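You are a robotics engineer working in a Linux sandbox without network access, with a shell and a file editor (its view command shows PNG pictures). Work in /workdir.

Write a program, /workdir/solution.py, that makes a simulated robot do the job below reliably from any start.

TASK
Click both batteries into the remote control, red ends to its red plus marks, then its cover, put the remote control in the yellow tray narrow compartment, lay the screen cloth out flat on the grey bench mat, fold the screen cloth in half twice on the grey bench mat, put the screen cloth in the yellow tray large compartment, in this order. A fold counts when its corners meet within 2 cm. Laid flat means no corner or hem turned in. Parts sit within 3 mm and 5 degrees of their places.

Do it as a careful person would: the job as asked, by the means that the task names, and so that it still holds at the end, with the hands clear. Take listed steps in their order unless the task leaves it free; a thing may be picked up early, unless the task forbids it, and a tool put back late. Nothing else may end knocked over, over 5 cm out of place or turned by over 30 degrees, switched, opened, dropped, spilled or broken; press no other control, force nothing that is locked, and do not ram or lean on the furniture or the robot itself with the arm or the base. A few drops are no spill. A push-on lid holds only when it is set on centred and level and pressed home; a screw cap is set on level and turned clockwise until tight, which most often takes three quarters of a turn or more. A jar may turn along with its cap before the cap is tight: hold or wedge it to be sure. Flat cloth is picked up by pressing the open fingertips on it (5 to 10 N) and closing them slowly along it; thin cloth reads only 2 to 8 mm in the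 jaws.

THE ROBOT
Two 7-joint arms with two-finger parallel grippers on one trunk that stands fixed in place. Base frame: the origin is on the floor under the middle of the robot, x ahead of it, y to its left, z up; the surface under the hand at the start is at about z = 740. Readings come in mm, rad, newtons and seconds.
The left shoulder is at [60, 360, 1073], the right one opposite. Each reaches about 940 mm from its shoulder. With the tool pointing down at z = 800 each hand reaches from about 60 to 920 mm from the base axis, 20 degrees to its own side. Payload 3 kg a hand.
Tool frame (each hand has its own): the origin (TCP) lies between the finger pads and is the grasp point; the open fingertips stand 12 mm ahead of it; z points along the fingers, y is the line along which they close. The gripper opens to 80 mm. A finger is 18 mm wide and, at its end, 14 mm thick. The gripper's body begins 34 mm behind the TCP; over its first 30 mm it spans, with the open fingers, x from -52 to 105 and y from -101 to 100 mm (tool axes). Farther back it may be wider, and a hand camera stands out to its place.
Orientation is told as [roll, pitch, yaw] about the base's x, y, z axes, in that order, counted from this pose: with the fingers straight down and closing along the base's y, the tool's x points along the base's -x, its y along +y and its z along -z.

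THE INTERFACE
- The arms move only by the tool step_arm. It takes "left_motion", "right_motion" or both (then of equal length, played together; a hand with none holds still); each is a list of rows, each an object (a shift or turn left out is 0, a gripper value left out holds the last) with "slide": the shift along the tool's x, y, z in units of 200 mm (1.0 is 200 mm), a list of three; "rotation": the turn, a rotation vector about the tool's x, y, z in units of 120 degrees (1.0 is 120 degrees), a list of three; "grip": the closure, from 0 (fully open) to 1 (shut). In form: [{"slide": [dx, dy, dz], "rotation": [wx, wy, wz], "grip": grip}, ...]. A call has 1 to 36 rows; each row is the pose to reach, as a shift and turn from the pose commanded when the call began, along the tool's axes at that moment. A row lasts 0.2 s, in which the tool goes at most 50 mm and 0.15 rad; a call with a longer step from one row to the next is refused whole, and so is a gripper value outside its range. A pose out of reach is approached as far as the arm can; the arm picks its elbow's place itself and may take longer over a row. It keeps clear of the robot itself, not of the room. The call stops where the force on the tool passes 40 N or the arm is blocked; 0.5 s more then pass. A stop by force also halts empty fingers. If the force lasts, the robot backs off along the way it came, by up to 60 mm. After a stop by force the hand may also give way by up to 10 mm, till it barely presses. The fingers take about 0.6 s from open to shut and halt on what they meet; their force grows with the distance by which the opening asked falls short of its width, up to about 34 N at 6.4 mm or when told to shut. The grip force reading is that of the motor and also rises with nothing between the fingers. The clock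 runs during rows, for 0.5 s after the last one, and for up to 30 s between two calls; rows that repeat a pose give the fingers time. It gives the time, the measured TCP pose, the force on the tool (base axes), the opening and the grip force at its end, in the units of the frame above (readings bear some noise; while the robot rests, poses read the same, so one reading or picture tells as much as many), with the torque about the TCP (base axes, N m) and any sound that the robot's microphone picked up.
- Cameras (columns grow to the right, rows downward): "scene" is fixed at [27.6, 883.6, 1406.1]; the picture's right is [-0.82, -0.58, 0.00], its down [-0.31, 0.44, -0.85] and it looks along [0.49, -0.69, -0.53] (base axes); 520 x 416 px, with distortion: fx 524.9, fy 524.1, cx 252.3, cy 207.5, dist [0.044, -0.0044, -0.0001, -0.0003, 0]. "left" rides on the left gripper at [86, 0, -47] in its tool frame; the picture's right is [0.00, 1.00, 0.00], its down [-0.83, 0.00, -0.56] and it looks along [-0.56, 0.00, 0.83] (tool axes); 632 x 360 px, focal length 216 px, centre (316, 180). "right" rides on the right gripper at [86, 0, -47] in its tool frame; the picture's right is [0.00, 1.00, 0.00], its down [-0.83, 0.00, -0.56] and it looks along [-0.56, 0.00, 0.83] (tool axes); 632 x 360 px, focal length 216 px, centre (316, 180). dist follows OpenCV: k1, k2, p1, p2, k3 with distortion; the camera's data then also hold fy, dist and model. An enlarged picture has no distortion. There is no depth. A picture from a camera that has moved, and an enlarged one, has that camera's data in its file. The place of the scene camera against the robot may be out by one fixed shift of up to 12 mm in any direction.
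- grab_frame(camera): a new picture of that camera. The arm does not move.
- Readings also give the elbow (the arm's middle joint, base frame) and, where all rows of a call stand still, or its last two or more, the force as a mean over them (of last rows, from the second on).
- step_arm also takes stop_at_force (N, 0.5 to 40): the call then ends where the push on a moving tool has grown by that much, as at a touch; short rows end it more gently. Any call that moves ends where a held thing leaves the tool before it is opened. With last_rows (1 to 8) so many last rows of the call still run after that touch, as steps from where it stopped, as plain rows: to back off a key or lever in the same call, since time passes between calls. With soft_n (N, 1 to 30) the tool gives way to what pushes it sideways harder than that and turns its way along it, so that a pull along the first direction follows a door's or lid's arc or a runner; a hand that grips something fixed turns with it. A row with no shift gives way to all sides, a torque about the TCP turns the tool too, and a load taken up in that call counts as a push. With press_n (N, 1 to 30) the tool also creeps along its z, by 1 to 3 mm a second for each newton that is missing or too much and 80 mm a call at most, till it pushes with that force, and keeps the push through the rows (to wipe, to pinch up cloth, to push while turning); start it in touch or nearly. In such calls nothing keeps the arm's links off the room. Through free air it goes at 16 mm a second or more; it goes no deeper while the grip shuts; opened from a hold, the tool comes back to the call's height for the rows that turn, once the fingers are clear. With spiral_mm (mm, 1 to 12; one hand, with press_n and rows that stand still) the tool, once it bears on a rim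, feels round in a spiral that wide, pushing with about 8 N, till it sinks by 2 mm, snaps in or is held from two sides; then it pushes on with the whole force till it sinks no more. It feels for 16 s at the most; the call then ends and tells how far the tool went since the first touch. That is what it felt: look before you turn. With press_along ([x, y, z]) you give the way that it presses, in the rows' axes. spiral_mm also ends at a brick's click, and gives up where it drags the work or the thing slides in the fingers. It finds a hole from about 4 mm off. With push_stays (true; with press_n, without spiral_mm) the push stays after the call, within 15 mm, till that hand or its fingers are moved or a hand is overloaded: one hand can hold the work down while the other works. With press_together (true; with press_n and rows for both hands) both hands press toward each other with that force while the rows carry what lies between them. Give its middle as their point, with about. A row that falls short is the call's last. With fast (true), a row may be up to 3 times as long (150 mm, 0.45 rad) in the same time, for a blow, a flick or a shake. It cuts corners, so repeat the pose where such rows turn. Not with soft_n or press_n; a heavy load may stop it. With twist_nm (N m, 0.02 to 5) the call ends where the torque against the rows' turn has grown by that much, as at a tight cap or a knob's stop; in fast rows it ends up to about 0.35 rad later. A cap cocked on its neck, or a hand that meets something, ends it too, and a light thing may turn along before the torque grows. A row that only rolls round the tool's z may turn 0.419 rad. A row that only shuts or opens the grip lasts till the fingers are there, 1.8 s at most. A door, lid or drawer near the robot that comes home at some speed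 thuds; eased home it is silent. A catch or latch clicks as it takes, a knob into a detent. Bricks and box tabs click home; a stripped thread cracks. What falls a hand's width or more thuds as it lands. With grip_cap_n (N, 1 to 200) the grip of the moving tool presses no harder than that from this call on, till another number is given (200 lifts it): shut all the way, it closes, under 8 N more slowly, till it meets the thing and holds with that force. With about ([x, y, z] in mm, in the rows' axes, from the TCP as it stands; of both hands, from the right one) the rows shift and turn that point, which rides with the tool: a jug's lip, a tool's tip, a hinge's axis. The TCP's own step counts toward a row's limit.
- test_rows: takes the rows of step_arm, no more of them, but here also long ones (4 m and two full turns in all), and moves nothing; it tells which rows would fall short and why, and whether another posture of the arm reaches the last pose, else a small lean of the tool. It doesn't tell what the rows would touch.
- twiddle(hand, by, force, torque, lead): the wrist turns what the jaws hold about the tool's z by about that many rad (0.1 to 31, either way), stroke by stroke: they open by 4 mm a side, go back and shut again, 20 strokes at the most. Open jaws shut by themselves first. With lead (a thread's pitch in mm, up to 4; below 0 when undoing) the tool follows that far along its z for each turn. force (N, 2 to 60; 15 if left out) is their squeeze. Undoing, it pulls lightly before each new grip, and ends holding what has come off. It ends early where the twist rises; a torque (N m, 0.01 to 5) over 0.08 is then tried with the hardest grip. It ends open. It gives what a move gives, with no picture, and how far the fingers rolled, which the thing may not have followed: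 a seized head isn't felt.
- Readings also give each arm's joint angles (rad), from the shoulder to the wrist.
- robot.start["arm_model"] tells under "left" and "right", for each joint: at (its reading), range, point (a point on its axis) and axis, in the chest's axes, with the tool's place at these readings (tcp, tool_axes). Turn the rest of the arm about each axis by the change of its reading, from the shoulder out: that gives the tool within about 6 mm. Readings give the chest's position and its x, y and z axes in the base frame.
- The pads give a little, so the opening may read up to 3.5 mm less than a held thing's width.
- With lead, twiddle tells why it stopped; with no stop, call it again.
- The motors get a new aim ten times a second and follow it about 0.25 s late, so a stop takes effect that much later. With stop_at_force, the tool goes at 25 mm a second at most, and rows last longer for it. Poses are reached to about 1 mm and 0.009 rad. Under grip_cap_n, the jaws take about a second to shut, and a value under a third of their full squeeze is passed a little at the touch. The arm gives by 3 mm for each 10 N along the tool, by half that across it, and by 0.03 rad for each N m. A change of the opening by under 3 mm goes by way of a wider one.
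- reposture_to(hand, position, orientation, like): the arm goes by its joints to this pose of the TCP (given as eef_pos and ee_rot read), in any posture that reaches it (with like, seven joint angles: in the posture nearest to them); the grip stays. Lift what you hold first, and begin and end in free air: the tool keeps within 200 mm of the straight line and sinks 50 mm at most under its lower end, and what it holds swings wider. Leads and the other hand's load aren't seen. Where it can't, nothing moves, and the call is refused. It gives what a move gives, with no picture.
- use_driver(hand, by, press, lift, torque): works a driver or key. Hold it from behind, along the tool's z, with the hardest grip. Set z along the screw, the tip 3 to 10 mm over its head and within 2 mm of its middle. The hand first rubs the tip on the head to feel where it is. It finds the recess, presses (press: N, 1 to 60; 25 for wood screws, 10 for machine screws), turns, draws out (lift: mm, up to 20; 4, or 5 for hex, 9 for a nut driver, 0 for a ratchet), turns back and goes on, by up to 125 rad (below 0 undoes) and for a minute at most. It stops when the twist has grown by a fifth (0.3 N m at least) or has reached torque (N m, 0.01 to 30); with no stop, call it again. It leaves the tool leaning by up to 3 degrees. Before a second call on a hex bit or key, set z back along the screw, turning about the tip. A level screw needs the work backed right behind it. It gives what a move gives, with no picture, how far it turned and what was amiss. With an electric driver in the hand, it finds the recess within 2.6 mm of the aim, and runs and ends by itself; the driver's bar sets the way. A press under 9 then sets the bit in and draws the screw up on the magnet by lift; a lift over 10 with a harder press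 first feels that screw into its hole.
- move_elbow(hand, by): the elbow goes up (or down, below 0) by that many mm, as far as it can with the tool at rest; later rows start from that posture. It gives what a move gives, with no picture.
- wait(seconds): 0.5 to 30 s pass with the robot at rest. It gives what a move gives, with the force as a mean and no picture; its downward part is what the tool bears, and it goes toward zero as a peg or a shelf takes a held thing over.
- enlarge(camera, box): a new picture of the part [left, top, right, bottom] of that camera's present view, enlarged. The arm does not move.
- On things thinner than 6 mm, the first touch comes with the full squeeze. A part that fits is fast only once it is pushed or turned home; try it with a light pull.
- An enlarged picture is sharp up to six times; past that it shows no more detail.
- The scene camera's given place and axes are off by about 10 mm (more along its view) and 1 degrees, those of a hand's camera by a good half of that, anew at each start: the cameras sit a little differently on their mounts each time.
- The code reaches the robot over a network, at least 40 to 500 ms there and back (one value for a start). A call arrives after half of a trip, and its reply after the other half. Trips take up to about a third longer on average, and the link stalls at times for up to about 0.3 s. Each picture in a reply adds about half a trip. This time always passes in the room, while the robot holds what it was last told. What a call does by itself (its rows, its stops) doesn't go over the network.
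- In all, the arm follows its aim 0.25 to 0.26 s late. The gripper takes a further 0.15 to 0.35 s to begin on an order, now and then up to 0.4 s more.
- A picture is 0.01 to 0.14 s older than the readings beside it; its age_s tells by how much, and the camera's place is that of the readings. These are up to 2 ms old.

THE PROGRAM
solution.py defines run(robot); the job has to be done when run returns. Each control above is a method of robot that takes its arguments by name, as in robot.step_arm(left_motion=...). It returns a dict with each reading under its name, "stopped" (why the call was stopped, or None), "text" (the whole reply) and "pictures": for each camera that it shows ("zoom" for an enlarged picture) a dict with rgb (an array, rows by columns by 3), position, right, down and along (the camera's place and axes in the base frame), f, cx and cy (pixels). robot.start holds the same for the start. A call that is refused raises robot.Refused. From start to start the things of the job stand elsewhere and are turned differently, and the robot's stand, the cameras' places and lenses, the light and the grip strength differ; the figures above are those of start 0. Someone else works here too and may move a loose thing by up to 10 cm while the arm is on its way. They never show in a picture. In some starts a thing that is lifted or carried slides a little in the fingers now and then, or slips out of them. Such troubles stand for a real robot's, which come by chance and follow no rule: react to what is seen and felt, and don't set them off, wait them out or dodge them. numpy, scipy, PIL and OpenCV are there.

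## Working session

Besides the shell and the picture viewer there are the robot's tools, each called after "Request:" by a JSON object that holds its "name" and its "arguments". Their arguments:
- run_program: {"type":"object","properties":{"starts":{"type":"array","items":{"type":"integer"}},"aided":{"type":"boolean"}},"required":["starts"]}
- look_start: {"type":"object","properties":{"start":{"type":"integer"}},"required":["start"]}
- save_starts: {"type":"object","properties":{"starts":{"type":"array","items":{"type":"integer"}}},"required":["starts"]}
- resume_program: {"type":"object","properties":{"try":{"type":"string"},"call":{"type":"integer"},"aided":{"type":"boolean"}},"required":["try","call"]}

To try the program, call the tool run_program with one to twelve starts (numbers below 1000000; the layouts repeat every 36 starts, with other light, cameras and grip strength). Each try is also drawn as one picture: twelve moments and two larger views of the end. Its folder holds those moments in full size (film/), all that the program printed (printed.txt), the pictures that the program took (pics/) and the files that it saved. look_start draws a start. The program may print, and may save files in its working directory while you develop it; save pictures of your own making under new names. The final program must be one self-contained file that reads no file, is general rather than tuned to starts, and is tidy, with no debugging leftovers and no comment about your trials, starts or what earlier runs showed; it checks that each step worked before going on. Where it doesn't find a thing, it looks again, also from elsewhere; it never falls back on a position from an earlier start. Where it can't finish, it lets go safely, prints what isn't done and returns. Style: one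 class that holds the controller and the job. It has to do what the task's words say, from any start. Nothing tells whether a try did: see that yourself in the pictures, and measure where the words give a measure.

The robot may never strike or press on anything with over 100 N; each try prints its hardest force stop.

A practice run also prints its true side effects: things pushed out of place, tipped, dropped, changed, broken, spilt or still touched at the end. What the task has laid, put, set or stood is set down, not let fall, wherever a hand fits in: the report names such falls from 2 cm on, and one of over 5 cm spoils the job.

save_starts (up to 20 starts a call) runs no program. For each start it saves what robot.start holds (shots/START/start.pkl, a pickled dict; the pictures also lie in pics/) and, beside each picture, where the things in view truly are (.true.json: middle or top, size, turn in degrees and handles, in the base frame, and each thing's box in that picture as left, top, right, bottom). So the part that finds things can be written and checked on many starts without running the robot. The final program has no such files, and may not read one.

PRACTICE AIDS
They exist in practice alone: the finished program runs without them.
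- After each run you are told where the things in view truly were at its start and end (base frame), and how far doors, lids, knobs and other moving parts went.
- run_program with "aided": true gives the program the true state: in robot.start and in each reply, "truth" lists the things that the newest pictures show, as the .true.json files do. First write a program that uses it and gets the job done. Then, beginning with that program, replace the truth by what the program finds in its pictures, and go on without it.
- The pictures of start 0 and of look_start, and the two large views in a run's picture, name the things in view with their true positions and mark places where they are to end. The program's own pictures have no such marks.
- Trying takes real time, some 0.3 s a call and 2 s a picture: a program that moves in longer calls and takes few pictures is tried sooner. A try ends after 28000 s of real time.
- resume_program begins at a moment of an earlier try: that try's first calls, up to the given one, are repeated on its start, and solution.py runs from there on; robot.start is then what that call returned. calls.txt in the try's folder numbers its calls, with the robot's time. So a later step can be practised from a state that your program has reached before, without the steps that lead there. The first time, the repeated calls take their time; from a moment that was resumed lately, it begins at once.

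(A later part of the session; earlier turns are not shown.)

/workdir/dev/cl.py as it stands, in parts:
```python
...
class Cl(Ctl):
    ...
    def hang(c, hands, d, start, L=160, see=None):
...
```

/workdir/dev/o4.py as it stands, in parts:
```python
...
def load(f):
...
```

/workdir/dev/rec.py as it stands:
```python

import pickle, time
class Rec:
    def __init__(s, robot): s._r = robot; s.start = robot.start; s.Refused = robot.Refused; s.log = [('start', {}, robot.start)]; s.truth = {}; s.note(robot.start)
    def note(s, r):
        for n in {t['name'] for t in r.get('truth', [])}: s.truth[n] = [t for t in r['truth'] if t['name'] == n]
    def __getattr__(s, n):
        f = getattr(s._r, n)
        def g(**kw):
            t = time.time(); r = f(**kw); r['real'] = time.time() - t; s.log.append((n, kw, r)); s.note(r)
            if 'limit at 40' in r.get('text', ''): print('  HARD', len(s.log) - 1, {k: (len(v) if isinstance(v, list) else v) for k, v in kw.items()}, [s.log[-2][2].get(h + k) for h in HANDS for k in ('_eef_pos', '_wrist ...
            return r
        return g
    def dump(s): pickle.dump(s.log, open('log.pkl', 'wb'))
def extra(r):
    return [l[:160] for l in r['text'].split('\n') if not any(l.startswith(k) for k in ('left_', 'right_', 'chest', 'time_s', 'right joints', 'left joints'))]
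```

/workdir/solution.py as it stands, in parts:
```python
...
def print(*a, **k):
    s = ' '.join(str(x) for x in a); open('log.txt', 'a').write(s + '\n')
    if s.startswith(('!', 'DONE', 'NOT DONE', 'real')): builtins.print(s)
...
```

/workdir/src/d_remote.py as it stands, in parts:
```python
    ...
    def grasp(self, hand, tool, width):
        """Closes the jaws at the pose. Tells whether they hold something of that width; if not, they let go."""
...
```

View /workdir/v/a.png

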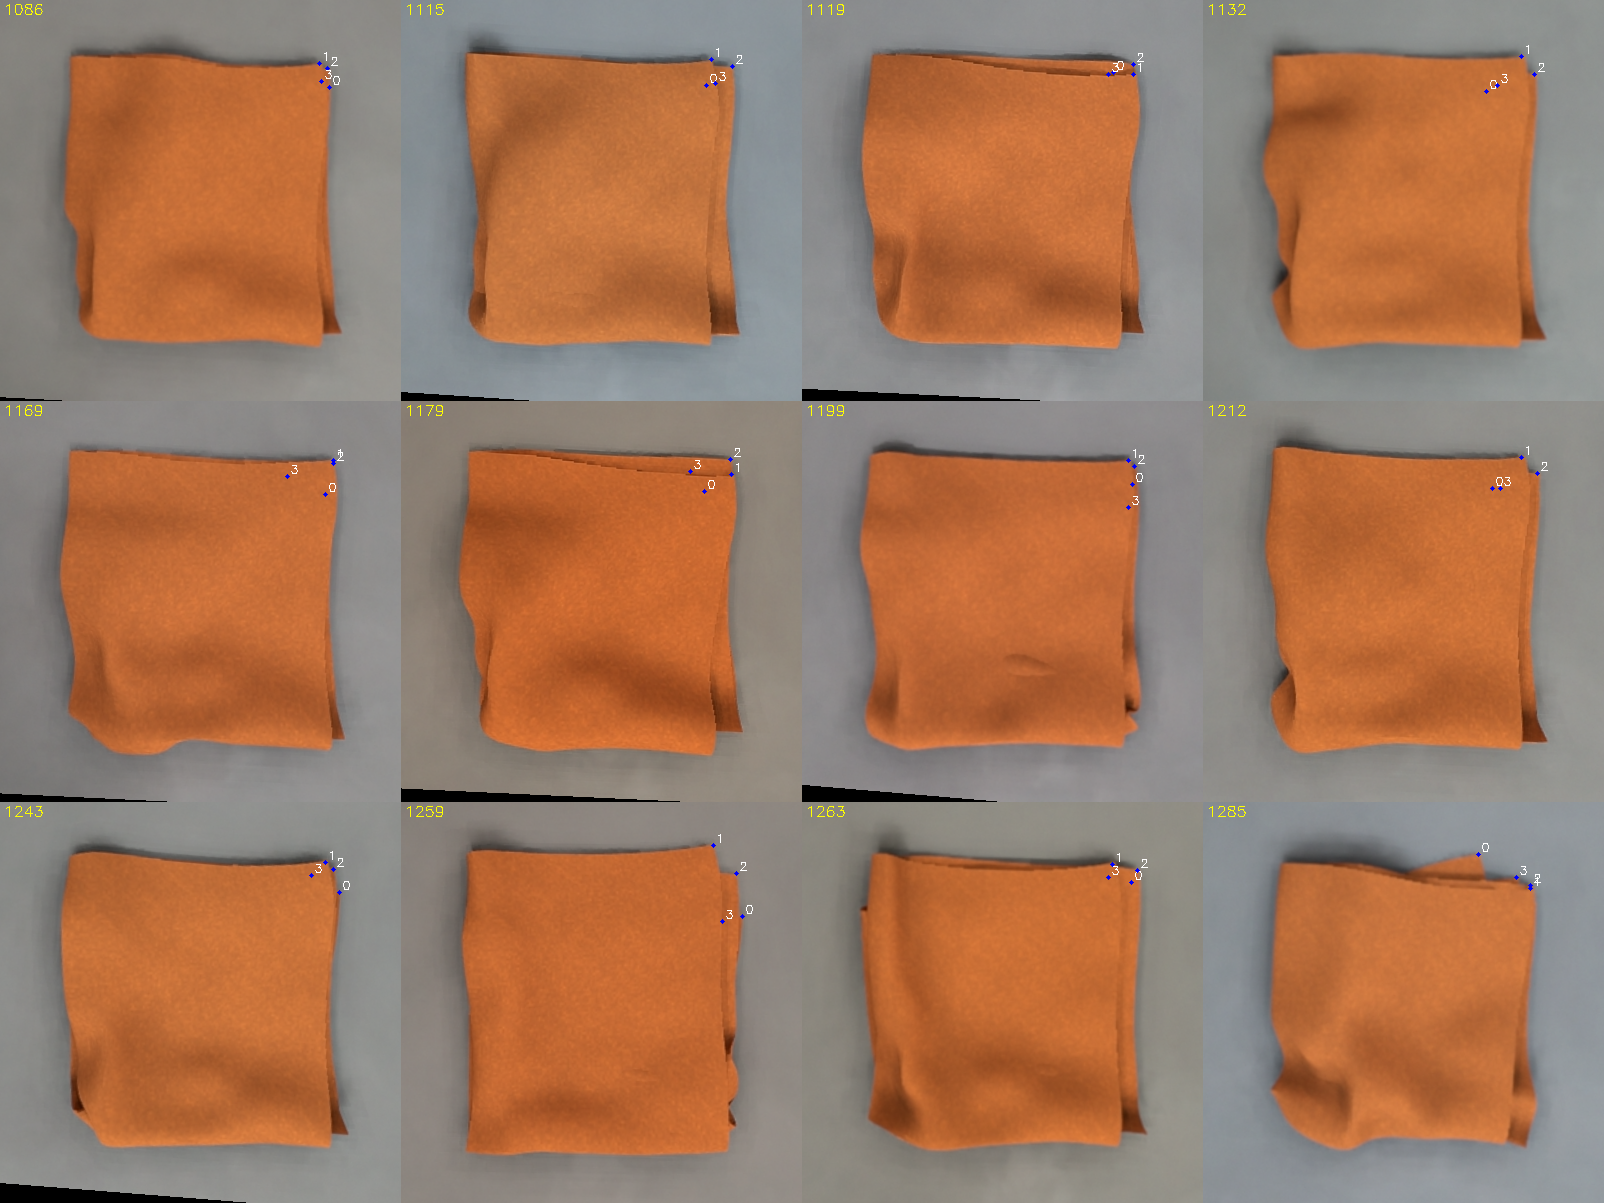

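```bash
cd /workdir
python3 -c "
import pickle
s=pickle.load(open('shots/6/start.pkl','rb'))
for h in ('left','right'): print([ (j['range']) for j in s['arm_model'][h]['joints']] if 'joints' in s['arm_model'][h] else s['arm_model'][h])
" | cut -c1-900
```

```text
{'at': [0.2632, -0.00733, 0.08465, 2.29458, 0.0007, 0.85416, 0.34732], 'range': [[-2.86234, 2.86234], [-1.72788, 1.72788], [-2.86234, 2.86234], [0.10472, 3.03687], [-2.86234, 2.86234], [-0.57596, 3.12414], [-3.64774, 2.07694]], 'point': [[60.0, 360.0, 0.0], [60.0, 360.0, 0.0], [57.8, 360.6, 316.0], [135.3, 332.5, 316.6], [458.6, 215.4, 126.6], [458.6, 215.4, 126.6], [541.3, 185.5, 19.6]], 'axis': [[0.0, 0.0, -1.0], [0.2602, 0.9655, 0.0], [0.007, -0.0019, -1.0], [0.3409, 0.9401, 0.0006], [-0.7091, 0.2567, 0.6568], [0.3404, 0.9403, 0.0], [-0.0001, 0.0, 1.0]], 'slides': [False, False, False, False, False, False, False], 'tcp': [541.3, 185.5, -80.4], 'tool_axes': [[-1.0, 0.0, -0.0001], [0.0, 1.0, 0.0], [0.0001, 0.0, -1.0]]}
{'at': [0.15848, -0.24976, 0.12741, 2.33944, 0.0363, 1.05051, 0.26372], 'range': [[-2.86234, 2.86234], [-1.72788, 1.72788], [-2.86234, 2.86234], [0.10472, 3.03687], [-2.86234, 2.86234], [-0.57596, 3.12414], [-3.64774, 2.07694]], 'point': [[60.0, -360.0, 0.0], [60.0, -360.0, 0.0], [-17.1, -372.3, 306.2], [59.5, -349.5, 326.4], [419.9, -249.0, 207.0], [419.9, -249.0, 207.0], [504.9, -226.1, 100.0]], 'axis': [[0.0, 0.0, 1.0], [-0.1578, 0.9875, 0.0], [-0.2441, -0.039, 0.969], [-0.278, 0.9601, -0.0314], [0.8376, 0.2263, -0.4972], [-0.2607, 0.9654, 0.0001], [-0.0002, 0.0001, -1.0]], 'slides': [False, False, False, False, False, False, False], 'tcp': [504.9, -226.0, 0.0], 'tool_axes': [[-1.0, 0.0, 0.0002], [0.0, 1.0, 0.0001], [-0.0002, 0.0001, -1.0]]}
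```

```bash
cd /workdir && wc -l src/* dev/* && cat dev/build.sh
```

```text
   174 src/a_head.py
   197 src/b_motion.py
   174 src/c_see.py
   241 src/d_remote.py
   198 src/e_cloth.py
    27 dev/ba0.py
    36 dev/ba1.py
    22 dev/ba2.py
    61 dev/base.py
    10 dev/build.sh
    43 dev/cl.py
    27 dev/cx.py
    17 dev/d1.py
    31 dev/e1.py
    13 dev/e10.py
    17 dev/e11.py
    17 dev/e12.py
    18 dev/e13.py
    16 dev/e14.py
    19 dev/e15.py
    17 dev/e16.py
    27 dev/e2.py
    12 dev/e3.py
    24 dev/e4.py
    22 dev/e5.py
    17 dev/e6.py
    13 dev/e7.py
    16 dev/e8.py
    19 dev/e9.py
     4 dev/k1.py
    30 dev/kk.py
    31 dev/lay.py
    18 dev/ld.py
     3 dev/lg.sh
    78 dev/mot.py
    12 dev/o1.py
     6 dev/o2.py
    25 dev/o3.py
    24 dev/o4.py
    12 dev/o5.py
    16 dev/o6.py
     9 dev/o7.py
    10 dev/o8.py
     7 dev/o9.py
    22 dev/p1.py
     9 dev/p2.py
    14 dev/p3.py
    18 dev/plan.py
    16 dev/rec.py
    16 dev/rect.py
    21 dev/s1.py
    21 dev/s2.py
    30 dev/s3.py
    20 dev/sheet.py
    13 dev/t1.py
    26 dev/t2.py
    10 dev/t3.py
    13 dev/t4.py
    26 dev/t5.py
     6 dev/t6.py
    15 dev/tile.py
  2106 total
#!/bin/bash
# build.sh tN : experiment build; all prints go to log.txt, only lines starting with '!' are printed
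cd /workdir; { cat src/*.py dev/rec.py dev/cx.py; cat <<'P'
import builtins, os
def print(*a, **k):
    s = ' '.join(str(x) for x in a); open('log.txt', 'a').write(s + '\n')
    if s.startswith(('!', 'DONE', 'NOT DONE', 'real')): builtins.print(s)
N = int(os.getcwd().split('start')[-1].split('/')[0]) if 'start' in os.getcwd() else 0
P
for f in "$@"; do cat dev/$f.py; done; } > solution.py; python3 -m py_compile solution.py
```

```bash
cd /workdir && cat src/a_head.py src/b_motion.py
```

```text
"""Fits batteries and cover to a remote control, folds a screen cloth, and puts both in the tray.

Lengths are in mm and angles in rad. A pose is [x, y, z, roll, pitch, yaw] in the base frame.
"""
from types import SimpleNamespace

import cv2
import numpy as np
from scipy.ndimage import map_coordinates
from scipy.optimize import least_squares
from scipy.spatial.transform import Rotation

HANDS = ("left", "right")
SHOULDER = {"left": np.array([60.0, 360.0, 1073.0]), "right": np.array([60.0, -360.0, 1073.0])}
YAW_MIDDLE = {"left": -0.785, "right": 0.785}  # middle of the wrist's range, from the arm's heading
YAW_SPAN = 2.86
TOOL_DOWN = np.diag([-1.0, 1.0, -1.0])
CAMERA_PLACE = np.array([85.6, 0.0, -47.0])
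CAMERA_AXES = np.array([[0.0, 1.0, 0.0], [-0.8277, 0.0, -0.5612], [-0.5612, 0.0, 0.8277]]).T
CAMERA_SIZE = np.array([632, 360])
CAMERA_FOCAL = 215.9
NADIR = 0.596  # the pitch at which a hand's camera looks straight down
TIP = 12.0  # from the grasp point to the fingertips
GIVE = 0.3  # mm for each newton along the tool
TABLE = 740.0
CLEAR = 830.0  # a height of the grasp point from which the fingers clear everything on the mat
PARK = {"left": [430.0, 430.0, 1000.0, 0, 0, 0], "right": [430.0, -430.0, 1000.0, 0, 0, 0]}
REACH = (300.0, 785.0)  # from the shoulder, with the fingers down

COLOURS = {"red": (-20, 12, 0.35), "orange": (13, 33, 0.45), "yellow": (36, 56, 0.45), "blue": (218, 255, 0.3)}
MAT_SIZE = np.array([448.0, 899.0])
BOARD_SIZE = np.array([210.0, 156.0])
BOARD_TOP = TABLE + 8
REMOTE_SIZE = np.array([175.0, 46.0, 27.0])
LABEL_SIZE = np.array([50.0, 22.0])
LABEL_PLACE = np.array([39.5, 0.0])
PLUS_PLACES = np.array([[-6.2, 10.1], [-6.2, -7.7]])
BAY = np.array([-51.0, 0.2])
SLOTS = BAY + np.array([[0.2, 8.8], [0.2, -8.8]])
SEATED = 16.0  # height of a seated battery's axis over the remote's underside
COVER_SIZE = np.array([63.4, 44.4, 18.0])
BATTERY_SIZE = np.array([49.5, 13.3])
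BATTERY_RADIUS = 7.0
TRAY_SIZE = np.array([310.0, 215.0])
TRAY_RIM = TABLE + 25
TRAY_FLOOR = TABLE + 4
NARROW, DIVIDER, LARGE = 109.0, 65.0, -44.0  # along the tray, from its middle
CLOTH_SIDE = 320.0
CLOTH_TOUCH = TABLE + TIP + 2  # height of the grasp point with the fingertips on the cloth
CORNERS = np.array([[1, 1], [1, -1], [-1, 1], [-1, -1]])  # far left, far right, near left, near right


def heading(angle):
    return np.array([np.cos(angle), np.sin(angle)])


def angle_of(vector):
    return float(np.arctan2(vector[1], vector[0]))


def wrap(angle, about=0.0, period=2 * np.pi):
    return (angle - about + period / 2) % period - period / 2 + about


def turn(points, angle):
    return np.asarray(points, float) @ np.array([heading(angle), heading(angle + np.pi / 2)])


def pose(xy, z, yaw=0.0, pitch=0.0, roll=0.0):
    return np.array([xy[0], xy[1], z, roll, pitch, yaw], float)


def axes_of(tool):
    return Rotation.from_euler("xyz", tool[3:]).as_matrix() @ TOOL_DOWN


def raised(tool, by):
    return tool + [0, 0, by, 0, 0, 0]


def grid(half_x, half_y, step):
    return np.dstack(np.meshgrid(np.arange(-half_x, half_x + step / 2, step), np.arange(-half_y, half_y + step / 2, step)))


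def tones_of(rgb):
    """Hue in degrees, saturation, brightness and redness, with the picture's greys made neutral."""
    some = rgb[::4, ::4].reshape(-1, 3) + 1.0
    greys = some[(some.min(1) > 0.7 * some.max(1)) & (some.max(1) > 80) & (some.max(1) < 240)]
    white = np.median(greys / greys.mean(1, keepdims=True), 0) if len(greys) > 200 else 1.0
    balanced = np.float32(rgb / (128 * white))
    hue, saturation, brightness = cv2.split(cv2.cvtColor(balanced, cv2.COLOR_RGB2HSV))
    return SimpleNamespace(hue=wrap(hue, 150, 360), saturation=saturation, brightness=brightness,
                           redness=np.maximum(balanced[..., 0] - balanced[..., 1:].max(-1) - 0.05, 0))


def coloured(view, colour):
    low, high, least = COLOURS[colour]
    tones = view.tones
    return (tones.hue > low) & (tones.hue < high) & (tones.saturation > least) & (tones.brightness > 0.15)


def rim_of(size, step):
    """Points round a rectangle, and the outward way at each."""
    points, normals = [], []
    for quarter in range(4):
        out, along = np.roll(size, quarter) / 2
        spread = np.linspace(-0.96 * along, 0.96 * along, int(2 * along / step) + 1)
        points += list(turn(np.c_[np.full_like(spread, out), spread], quarter * np.pi / 2))
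        normals += [heading(quarter * np.pi / 2)] * len(spread)
    return np.array(points), np.array(normals)


def box(centre, yaw, z, size=None):
    return SimpleNamespace(centre=np.array(centre, float)[..., :2], yaw=yaw, z=z, size=size)


def gap_to(thing, points):
    """How far the points lie outside the thing's rectangle; below zero inside it."""
    over = np.abs(turn(points - thing.centre, -thing.yaw)) - thing.size / 2
    return np.linalg.norm(np.maximum(over, 0), axis=-1) + np.minimum(over.max(-1), 0)


def corners_of(thing):
    return thing.centre + turn(CORNERS * thing.size / 2, thing.yaw)


def gap_between(thing, other):
    """How far two rectangles are apart at the least; the first may have many centres."""
    gaps = []
    for angle in (thing.yaw, thing.yaw + np.pi / 2, other.yaw, other.yaw + np.pi / 2):
        spans = [np.abs(heading(angle - each.yaw)) @ each.size / 2 for each in (thing, other)]
        gaps.append(np.abs((thing.centre - other.centre) @ heading(angle)) - sum(spans))
    return np.max(gaps, 0)


def margin_within(thing, other):
    """How far a rectangle, which may have many centres, lies inside another."""
    span = np.abs(turn(CORNERS * thing.size / 2, thing.yaw - other.yaw)).max(0)
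    return (other.size / 2 - span - np.abs(turn(thing.centre - other.centre, -other.yaw))).min(-1)


def tips_of(patch, yaw):
    """The outline's outermost points along the diagonals of a square with that yaw."""
    return patch.outline[(turn(CORNERS, yaw) @ patch.outline.T).argmax(1)].astype(float)


def edge_of(patch, start, angle):
    """Where the line from `start` at that angle leaves the outline."""
    along, across = turn(patch.outline - start, -angle).T
    near = np.abs(across) < 9
    return start + heading(angle) * np.median(along[near & (along > along[near].max() - 8)])


def box_round(outline):
    """The rectangle whose sides fit the outline best; its yaw is that of its length."""
    centre, size, degrees = cv2.minAreaRect(np.float32(outline))
    half = np.array(sorted(size, reverse=True)) / 2
    yaw = np.radians(degrees) + np.pi / 2 * (size[0] < size[1])
    for limit in (0.25, 0.12, 0.06):
        local = turn(outline - centre, -yaw)
        side = (np.abs(local) - half).argmax(1)
        out, along = np.take_along_axis(local, np.c_[side, 1 - side], 1).T
        near = (np.abs(np.abs(out) - half[side]) < 0.5 + limit * half[1]) & (np.abs(along) < 0.9 * half[1 - side])
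        terms = np.c_[side == 0, side == 1, np.sign(out) * (side == 0), np.sign(out) * (side == 1), along * (2 * side - 1)]
        gaps = out - np.sign(out) * half[side]
        change = np.linalg.solve(terms[near].T @ terms[near] + 1e-3 * np.eye(5), terms[near].T @ gaps[near])
        centre, half, yaw = centre + turn(change[:2], yaw), half + change[2:4], yaw + change[4]
    return SimpleNamespace(centre=centre, size=2 * half, yaw=yaw, outline=outline, area=cv2.contourArea(np.float32(outline)))


class Unfinished(Exception):
    """A step of the job could not be done."""


class Job:
    """The controller and the job."""

    def __init__(self, robot):
        self.robot = robot
        self.reading = robot.start
        self.aim = {}
        for hand in HANDS:
            self.aim[hand] = np.r_[self.reading[hand + "_eef_pos"], self.reading[hand + "_ee_rot"]]
            self.aim[hand][5] = self.wrist_yaw(hand, self.aim[hand], self.aim[hand][5])
        self.lens = {hand: np.zeros(6) for hand in HANDS}
        self.heard = ""
        self.mat = self.tray = self.board = self.remote = self.battery = self.cover = self.cloth = None

    # ---- moving ----

    @staticmethod
    def arm_heading(hand, xy):
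        return angle_of(np.asarray(xy[:2]) - SHOULDER[hand][:2])

    def wrist_yaw(self, hand, xy, yaw, period=2 * np.pi):
        """The yaw, give or take whole periods, that is nearest the middle of the wrist's range."""
        return wrap(yaw, self.arm_heading(hand, xy) + YAW_MIDDLE[hand], period)

    def measured(self, hand):
        tool = np.r_[self.reading[hand + "_eef_pos"], self.reading[hand + "_ee_rot"]]
        tool[5] = wrap(tool[5], self.aim[hand][5])
        return tool

    def opening(self, hand):
        return self.reading[hand + "_opening"]

    def play(self, paths, openings=None, **options):
        """Runs each hand through its poses, a row each. Tells whether the last row was reached."""
        count = len(next(iter(paths.values())))
        done = 0
        while done < count:
            end = min(count, done + 36)
            while end > done + 1 and any(np.abs(path[end - 1] - self.aim[hand])[3:].sum() > 2.0
                                         for hand, path in paths.items()):
                end -= 1
            motions = {}
            for hand, path in paths.items():
                axes = axes_of(self.aim[hand])
                rows = motions[hand + "_motion"] = []
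                for index in range(done, end):
                    spin = Rotation.from_matrix(axes.T @ axes_of(path[index])).as_rotvec()
                    rows.append({"slide": list(axes.T @ (path[index] - self.aim[hand])[:3] / 200),
                                 "rotation": list(spin / np.radians(120))})
                    if openings is not None:
                        rows[-1]["grip"] = 1 - float(np.broadcast_to(openings, count)[index]) / 80
            self.reading = self.robot.step_arm(**motions, **options)
            self.heard += self.reading["text"].partition("heard:")[2].partition("\n")[0]
            strayed = self.reading["stopped"] or "out of reach" in self.reading["text"] or "press_n" in options
            for hand, path in paths.items():
                self.aim[hand] = np.array(path[end - 1])
                if strayed:
                    self.aim[hand] = self.measured(hand)
                if "press_n" in options and not self.reading["stopped"]:
                    self.aim[hand][2] -= GIVE * self.reading[hand + "_wrist_force"][2]
            gaps = np.array([self.aim[hand] - path[end - 1] for hand, path in paths.items()])
            if "press_n" in options:
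                gaps[:, 2] = 0
            if self.reading["stopped"] or (np.abs(gaps) > [4, 4, 4, 0.06, 0.06, 0.06]).any():
                return False
            done = end
        return True

    def move(self, targets, step=45.0, opening=None, **options):
        """Moves the hands in straight lines through their one or more target poses."""
        targets = {hand: np.atleast_2d(way) for hand, way in targets.items()}
        paths = {hand: [self.aim[hand]] for hand in targets}
        for index in range(len(next(iter(targets.values())))):
            legs = [way[index] - paths[hand][-1] for hand, way in targets.items()]
            rows = max(max(np.linalg.norm(leg[:3]) / step, np.abs(leg[3:]).sum() / 0.145, 1) for leg in legs)
            for hand, way in targets.items():
                paths[hand] += list(np.linspace(paths[hand][-1], way[index], int(np.ceil(rows)) + 1)[1:])
        return self.play({hand: path[1:] for hand, path in paths.items()}, opening, **options)

    def jaws(self, hands, openings, **options):
        """Takes the jaws through these openings with the hands at rest."""
        openings = np.atleast_1d(openings)
        return self.play({hand: [self.aim[hand]] * len(openings) for hand in hands}, openings, **options)

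    def travel(self, targets, opening=None, height=CLEAR):
        """Takes the hands up, across and down to their targets, and an idle hand out of the way."""
        idle = {hand: np.array(PARK[hand]) for hand in HANDS if hand not in targets}
        idle = {hand: park for hand, park in idle.items() if np.abs(park - self.aim[hand]).max() > 5}
        for group, width in ((idle, None), (targets, opening)):
            if not group:
                continue
            lifts = {hand: max(0, height - self.aim[hand][2]) for hand in group}
            if max(lifts.values()) > 1:
                self.move({hand: raised(self.aim[hand], lift) for hand, lift in lifts.items()})
            reached = self.move({hand: [raised(tool, max(0, height - tool[2])), tool] for hand, tool in group.items()},
                                opening=width)
        return reached

    def reach_margin(self, hand, places):
        spans = np.linalg.norm(np.atleast_2d(places)[:, :2] - SHOULDER[hand][:2], axis=1)
        return min(spans.min() - REACH[0], REACH[1] - spans.max())

    def hand_for(self, place):
        """The hand to look at a place: the right one, unless the place is on the left or out of its reach."""
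        return "right" if place[1] < 30 and self.reach_margin("right", place) > -60 else "left"

    def wrist_margin(self, hand, xy, yaw):
        return YAW_SPAN - abs(wrap(yaw - self.arm_heading(hand, xy) - YAW_MIDDLE[hand]))

    # ---- seeing ----

    @staticmethod
    def viewpoint(target, distance, yaw, pitch=NADIR):
        """The tool pose that puts the target in the middle of the hand's picture."""
        tool = pose(target, target[2], yaw, pitch)
        tool[:3] -= axes_of(tool) @ (CAMERA_AXES[:, 2] * distance + CAMERA_PLACE)
        return tool

    def camera(self, view, lens=None):
        """Place and axes of the camera that took the view."""
        lens = self.lens[view.hand] if lens is None else lens
        axes = axes_of(view.tool)
        mount = CAMERA_AXES @ Rotation.from_rotvec(lens[3:] / 200).as_matrix()
        return view.tool[:3] + axes @ (CAMERA_PLACE + lens[:3]), axes @ mount

    def project(self, view, points, lens=None):
        place, axes = self.camera(view, lens)
        seen = (np.asarray(points, float) - place) @ axes
        return seen[..., :2] / np.maximum(seen[..., 2:], 1) * view.focal + view.centre

    def picture(self, hand, target=None, reach=None):
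        """A view of all that the hand's camera sees, or an enlarged one of `reach` mm around the target."""
        view = SimpleNamespace(hand=hand, tool=self.measured(hand), focal=CAMERA_FOCAL, centre=CAMERA_SIZE / 2)
        if target is None:
            shot = self.robot.grab_frame(camera=hand)["pictures"][hand]
        else:
            place, axes = self.camera(view)
            half = np.clip(reach * view.focal / ((target - place) @ axes[:, 2]), 30, 178) * CAMERA_SIZE / CAMERA_SIZE[1]
            middle = np.clip(self.project(view, target), half, CAMERA_SIZE - half)
            box = [int(edge) for edge in (*(middle - half), *(middle + half))]
            shot = self.robot.enlarge(camera=hand, box=box)["pictures"]["zoom"]
        axes = np.array([shot["right"], shot["down"], shot["along"]]).T @ CAMERA_AXES.T
        view.tool = np.r_[shot["position"] - axes @ CAMERA_PLACE, Rotation.from_matrix(axes @ TOOL_DOWN).as_euler("xyz")]
        view.rgb = np.asarray(shot["rgb"], np.uint8)
        view.focal, view.centre = shot["f"], np.array([shot["cx"], shot["cy"]]) - 0.5
        view.tones = tones_of(view.rgb)
        return view

    def rays(self, view, pixels, lens=None):
        place, axes = self.camera(view, lens)
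        flat = (np.asarray(pixels, float) - view.centre) / view.focal
        ways = flat @ axes[:, :2].T + axes[:, 2]
        return place, ways / np.linalg.norm(ways, axis=-1, keepdims=True)

    def locate(self, view, pixels, z):
        """Where the pixels lie on the level plane at height z."""
        place, ways = self.rays(view, pixels)
        return (place + ways * (z - place[2]) / ways[..., 2:])[..., :2]

    def triangulate(self, views, pixels, seen, lens):
        """The points seen at pixels[view, point], and each view's misses, in mm at 200 mm from the camera."""
        places, ways = map(np.array, zip(*(self.rays(view, row, lens) for view, row in zip(views, pixels))))
        across = (np.eye(3) - ways[..., :, None] * ways[..., None, :]) * seen[..., None, None]
        points = np.linalg.solve(across.sum(0) + 1e-9 * np.eye(3),
                                 np.einsum("vpij,vj->pi", across, places)[..., None])[..., 0]
        misses = [(self.project(view, points, lens) - row) * 200 / view.focal for view, row in zip(views, pixels)]
        return points, misses * seen[..., None]

    def fit_lens(self, views):
        """The camera's errors of mounting, from details matched between the views."""
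        sift = cv2.SIFT_create(contrastThreshold=0.008, enable_precise_upscale=True)
        found = [sift.detectAndCompute(cv2.cvtColor(view.rgb, cv2.COLOR_RGB2GRAY), None) for view in views]
        if min(len(spots) for spots, _ in found) < 10:
            return None
        pixels = np.zeros((len(views), len(found[0][0]), 2))
        seen = np.zeros(pixels.shape[:2], bool)
        for index, (spots, looks) in enumerate(found):
            for best, second in cv2.BFMatcher().knnMatch(found[0][1], looks, k=2):
                if best.distance < 0.75 * second.distance:
                    pixels[index, best.queryIdx] = spots[best.trainIdx].pt
                    seen[index, best.queryIdx] = True
        lens = np.zeros(6)
        for limit in (9.0, 3.0, 1.0, 0.4):
            used = seen.copy()
            for index in range(1, len(views)):
                pair = [0, index]
                points, misses = self.triangulate([views[0], views[index]], pixels[pair], seen[pair], lens)
                used[index] &= (np.linalg.norm(misses[0], axis=-1) < limit) & (np.abs(points[:, 2] - 765) < 60)
            used &= np.linalg.norm(self.triangulate(views, pixels, used, lens)[1], axis=-1).max(0) < 1.5 * limit
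            if used[1:].sum(1).min() < 6:
                return None
            tracks = used.sum(0) > 1
            lens = least_squares(
                lambda guess: np.r_[self.triangulate(views, pixels[:, tracks], used[:, tracks], guess)[1].ravel(),
                                    0.03 * guess], lens, loss="soft_l1", f_scale=limit / 4).x
        self.debug = used.sum(1), self.triangulate(views, pixels[:, tracks], used[:, tracks], lens)[1][used[:, tracks]].std().round(3)
        return lens
```

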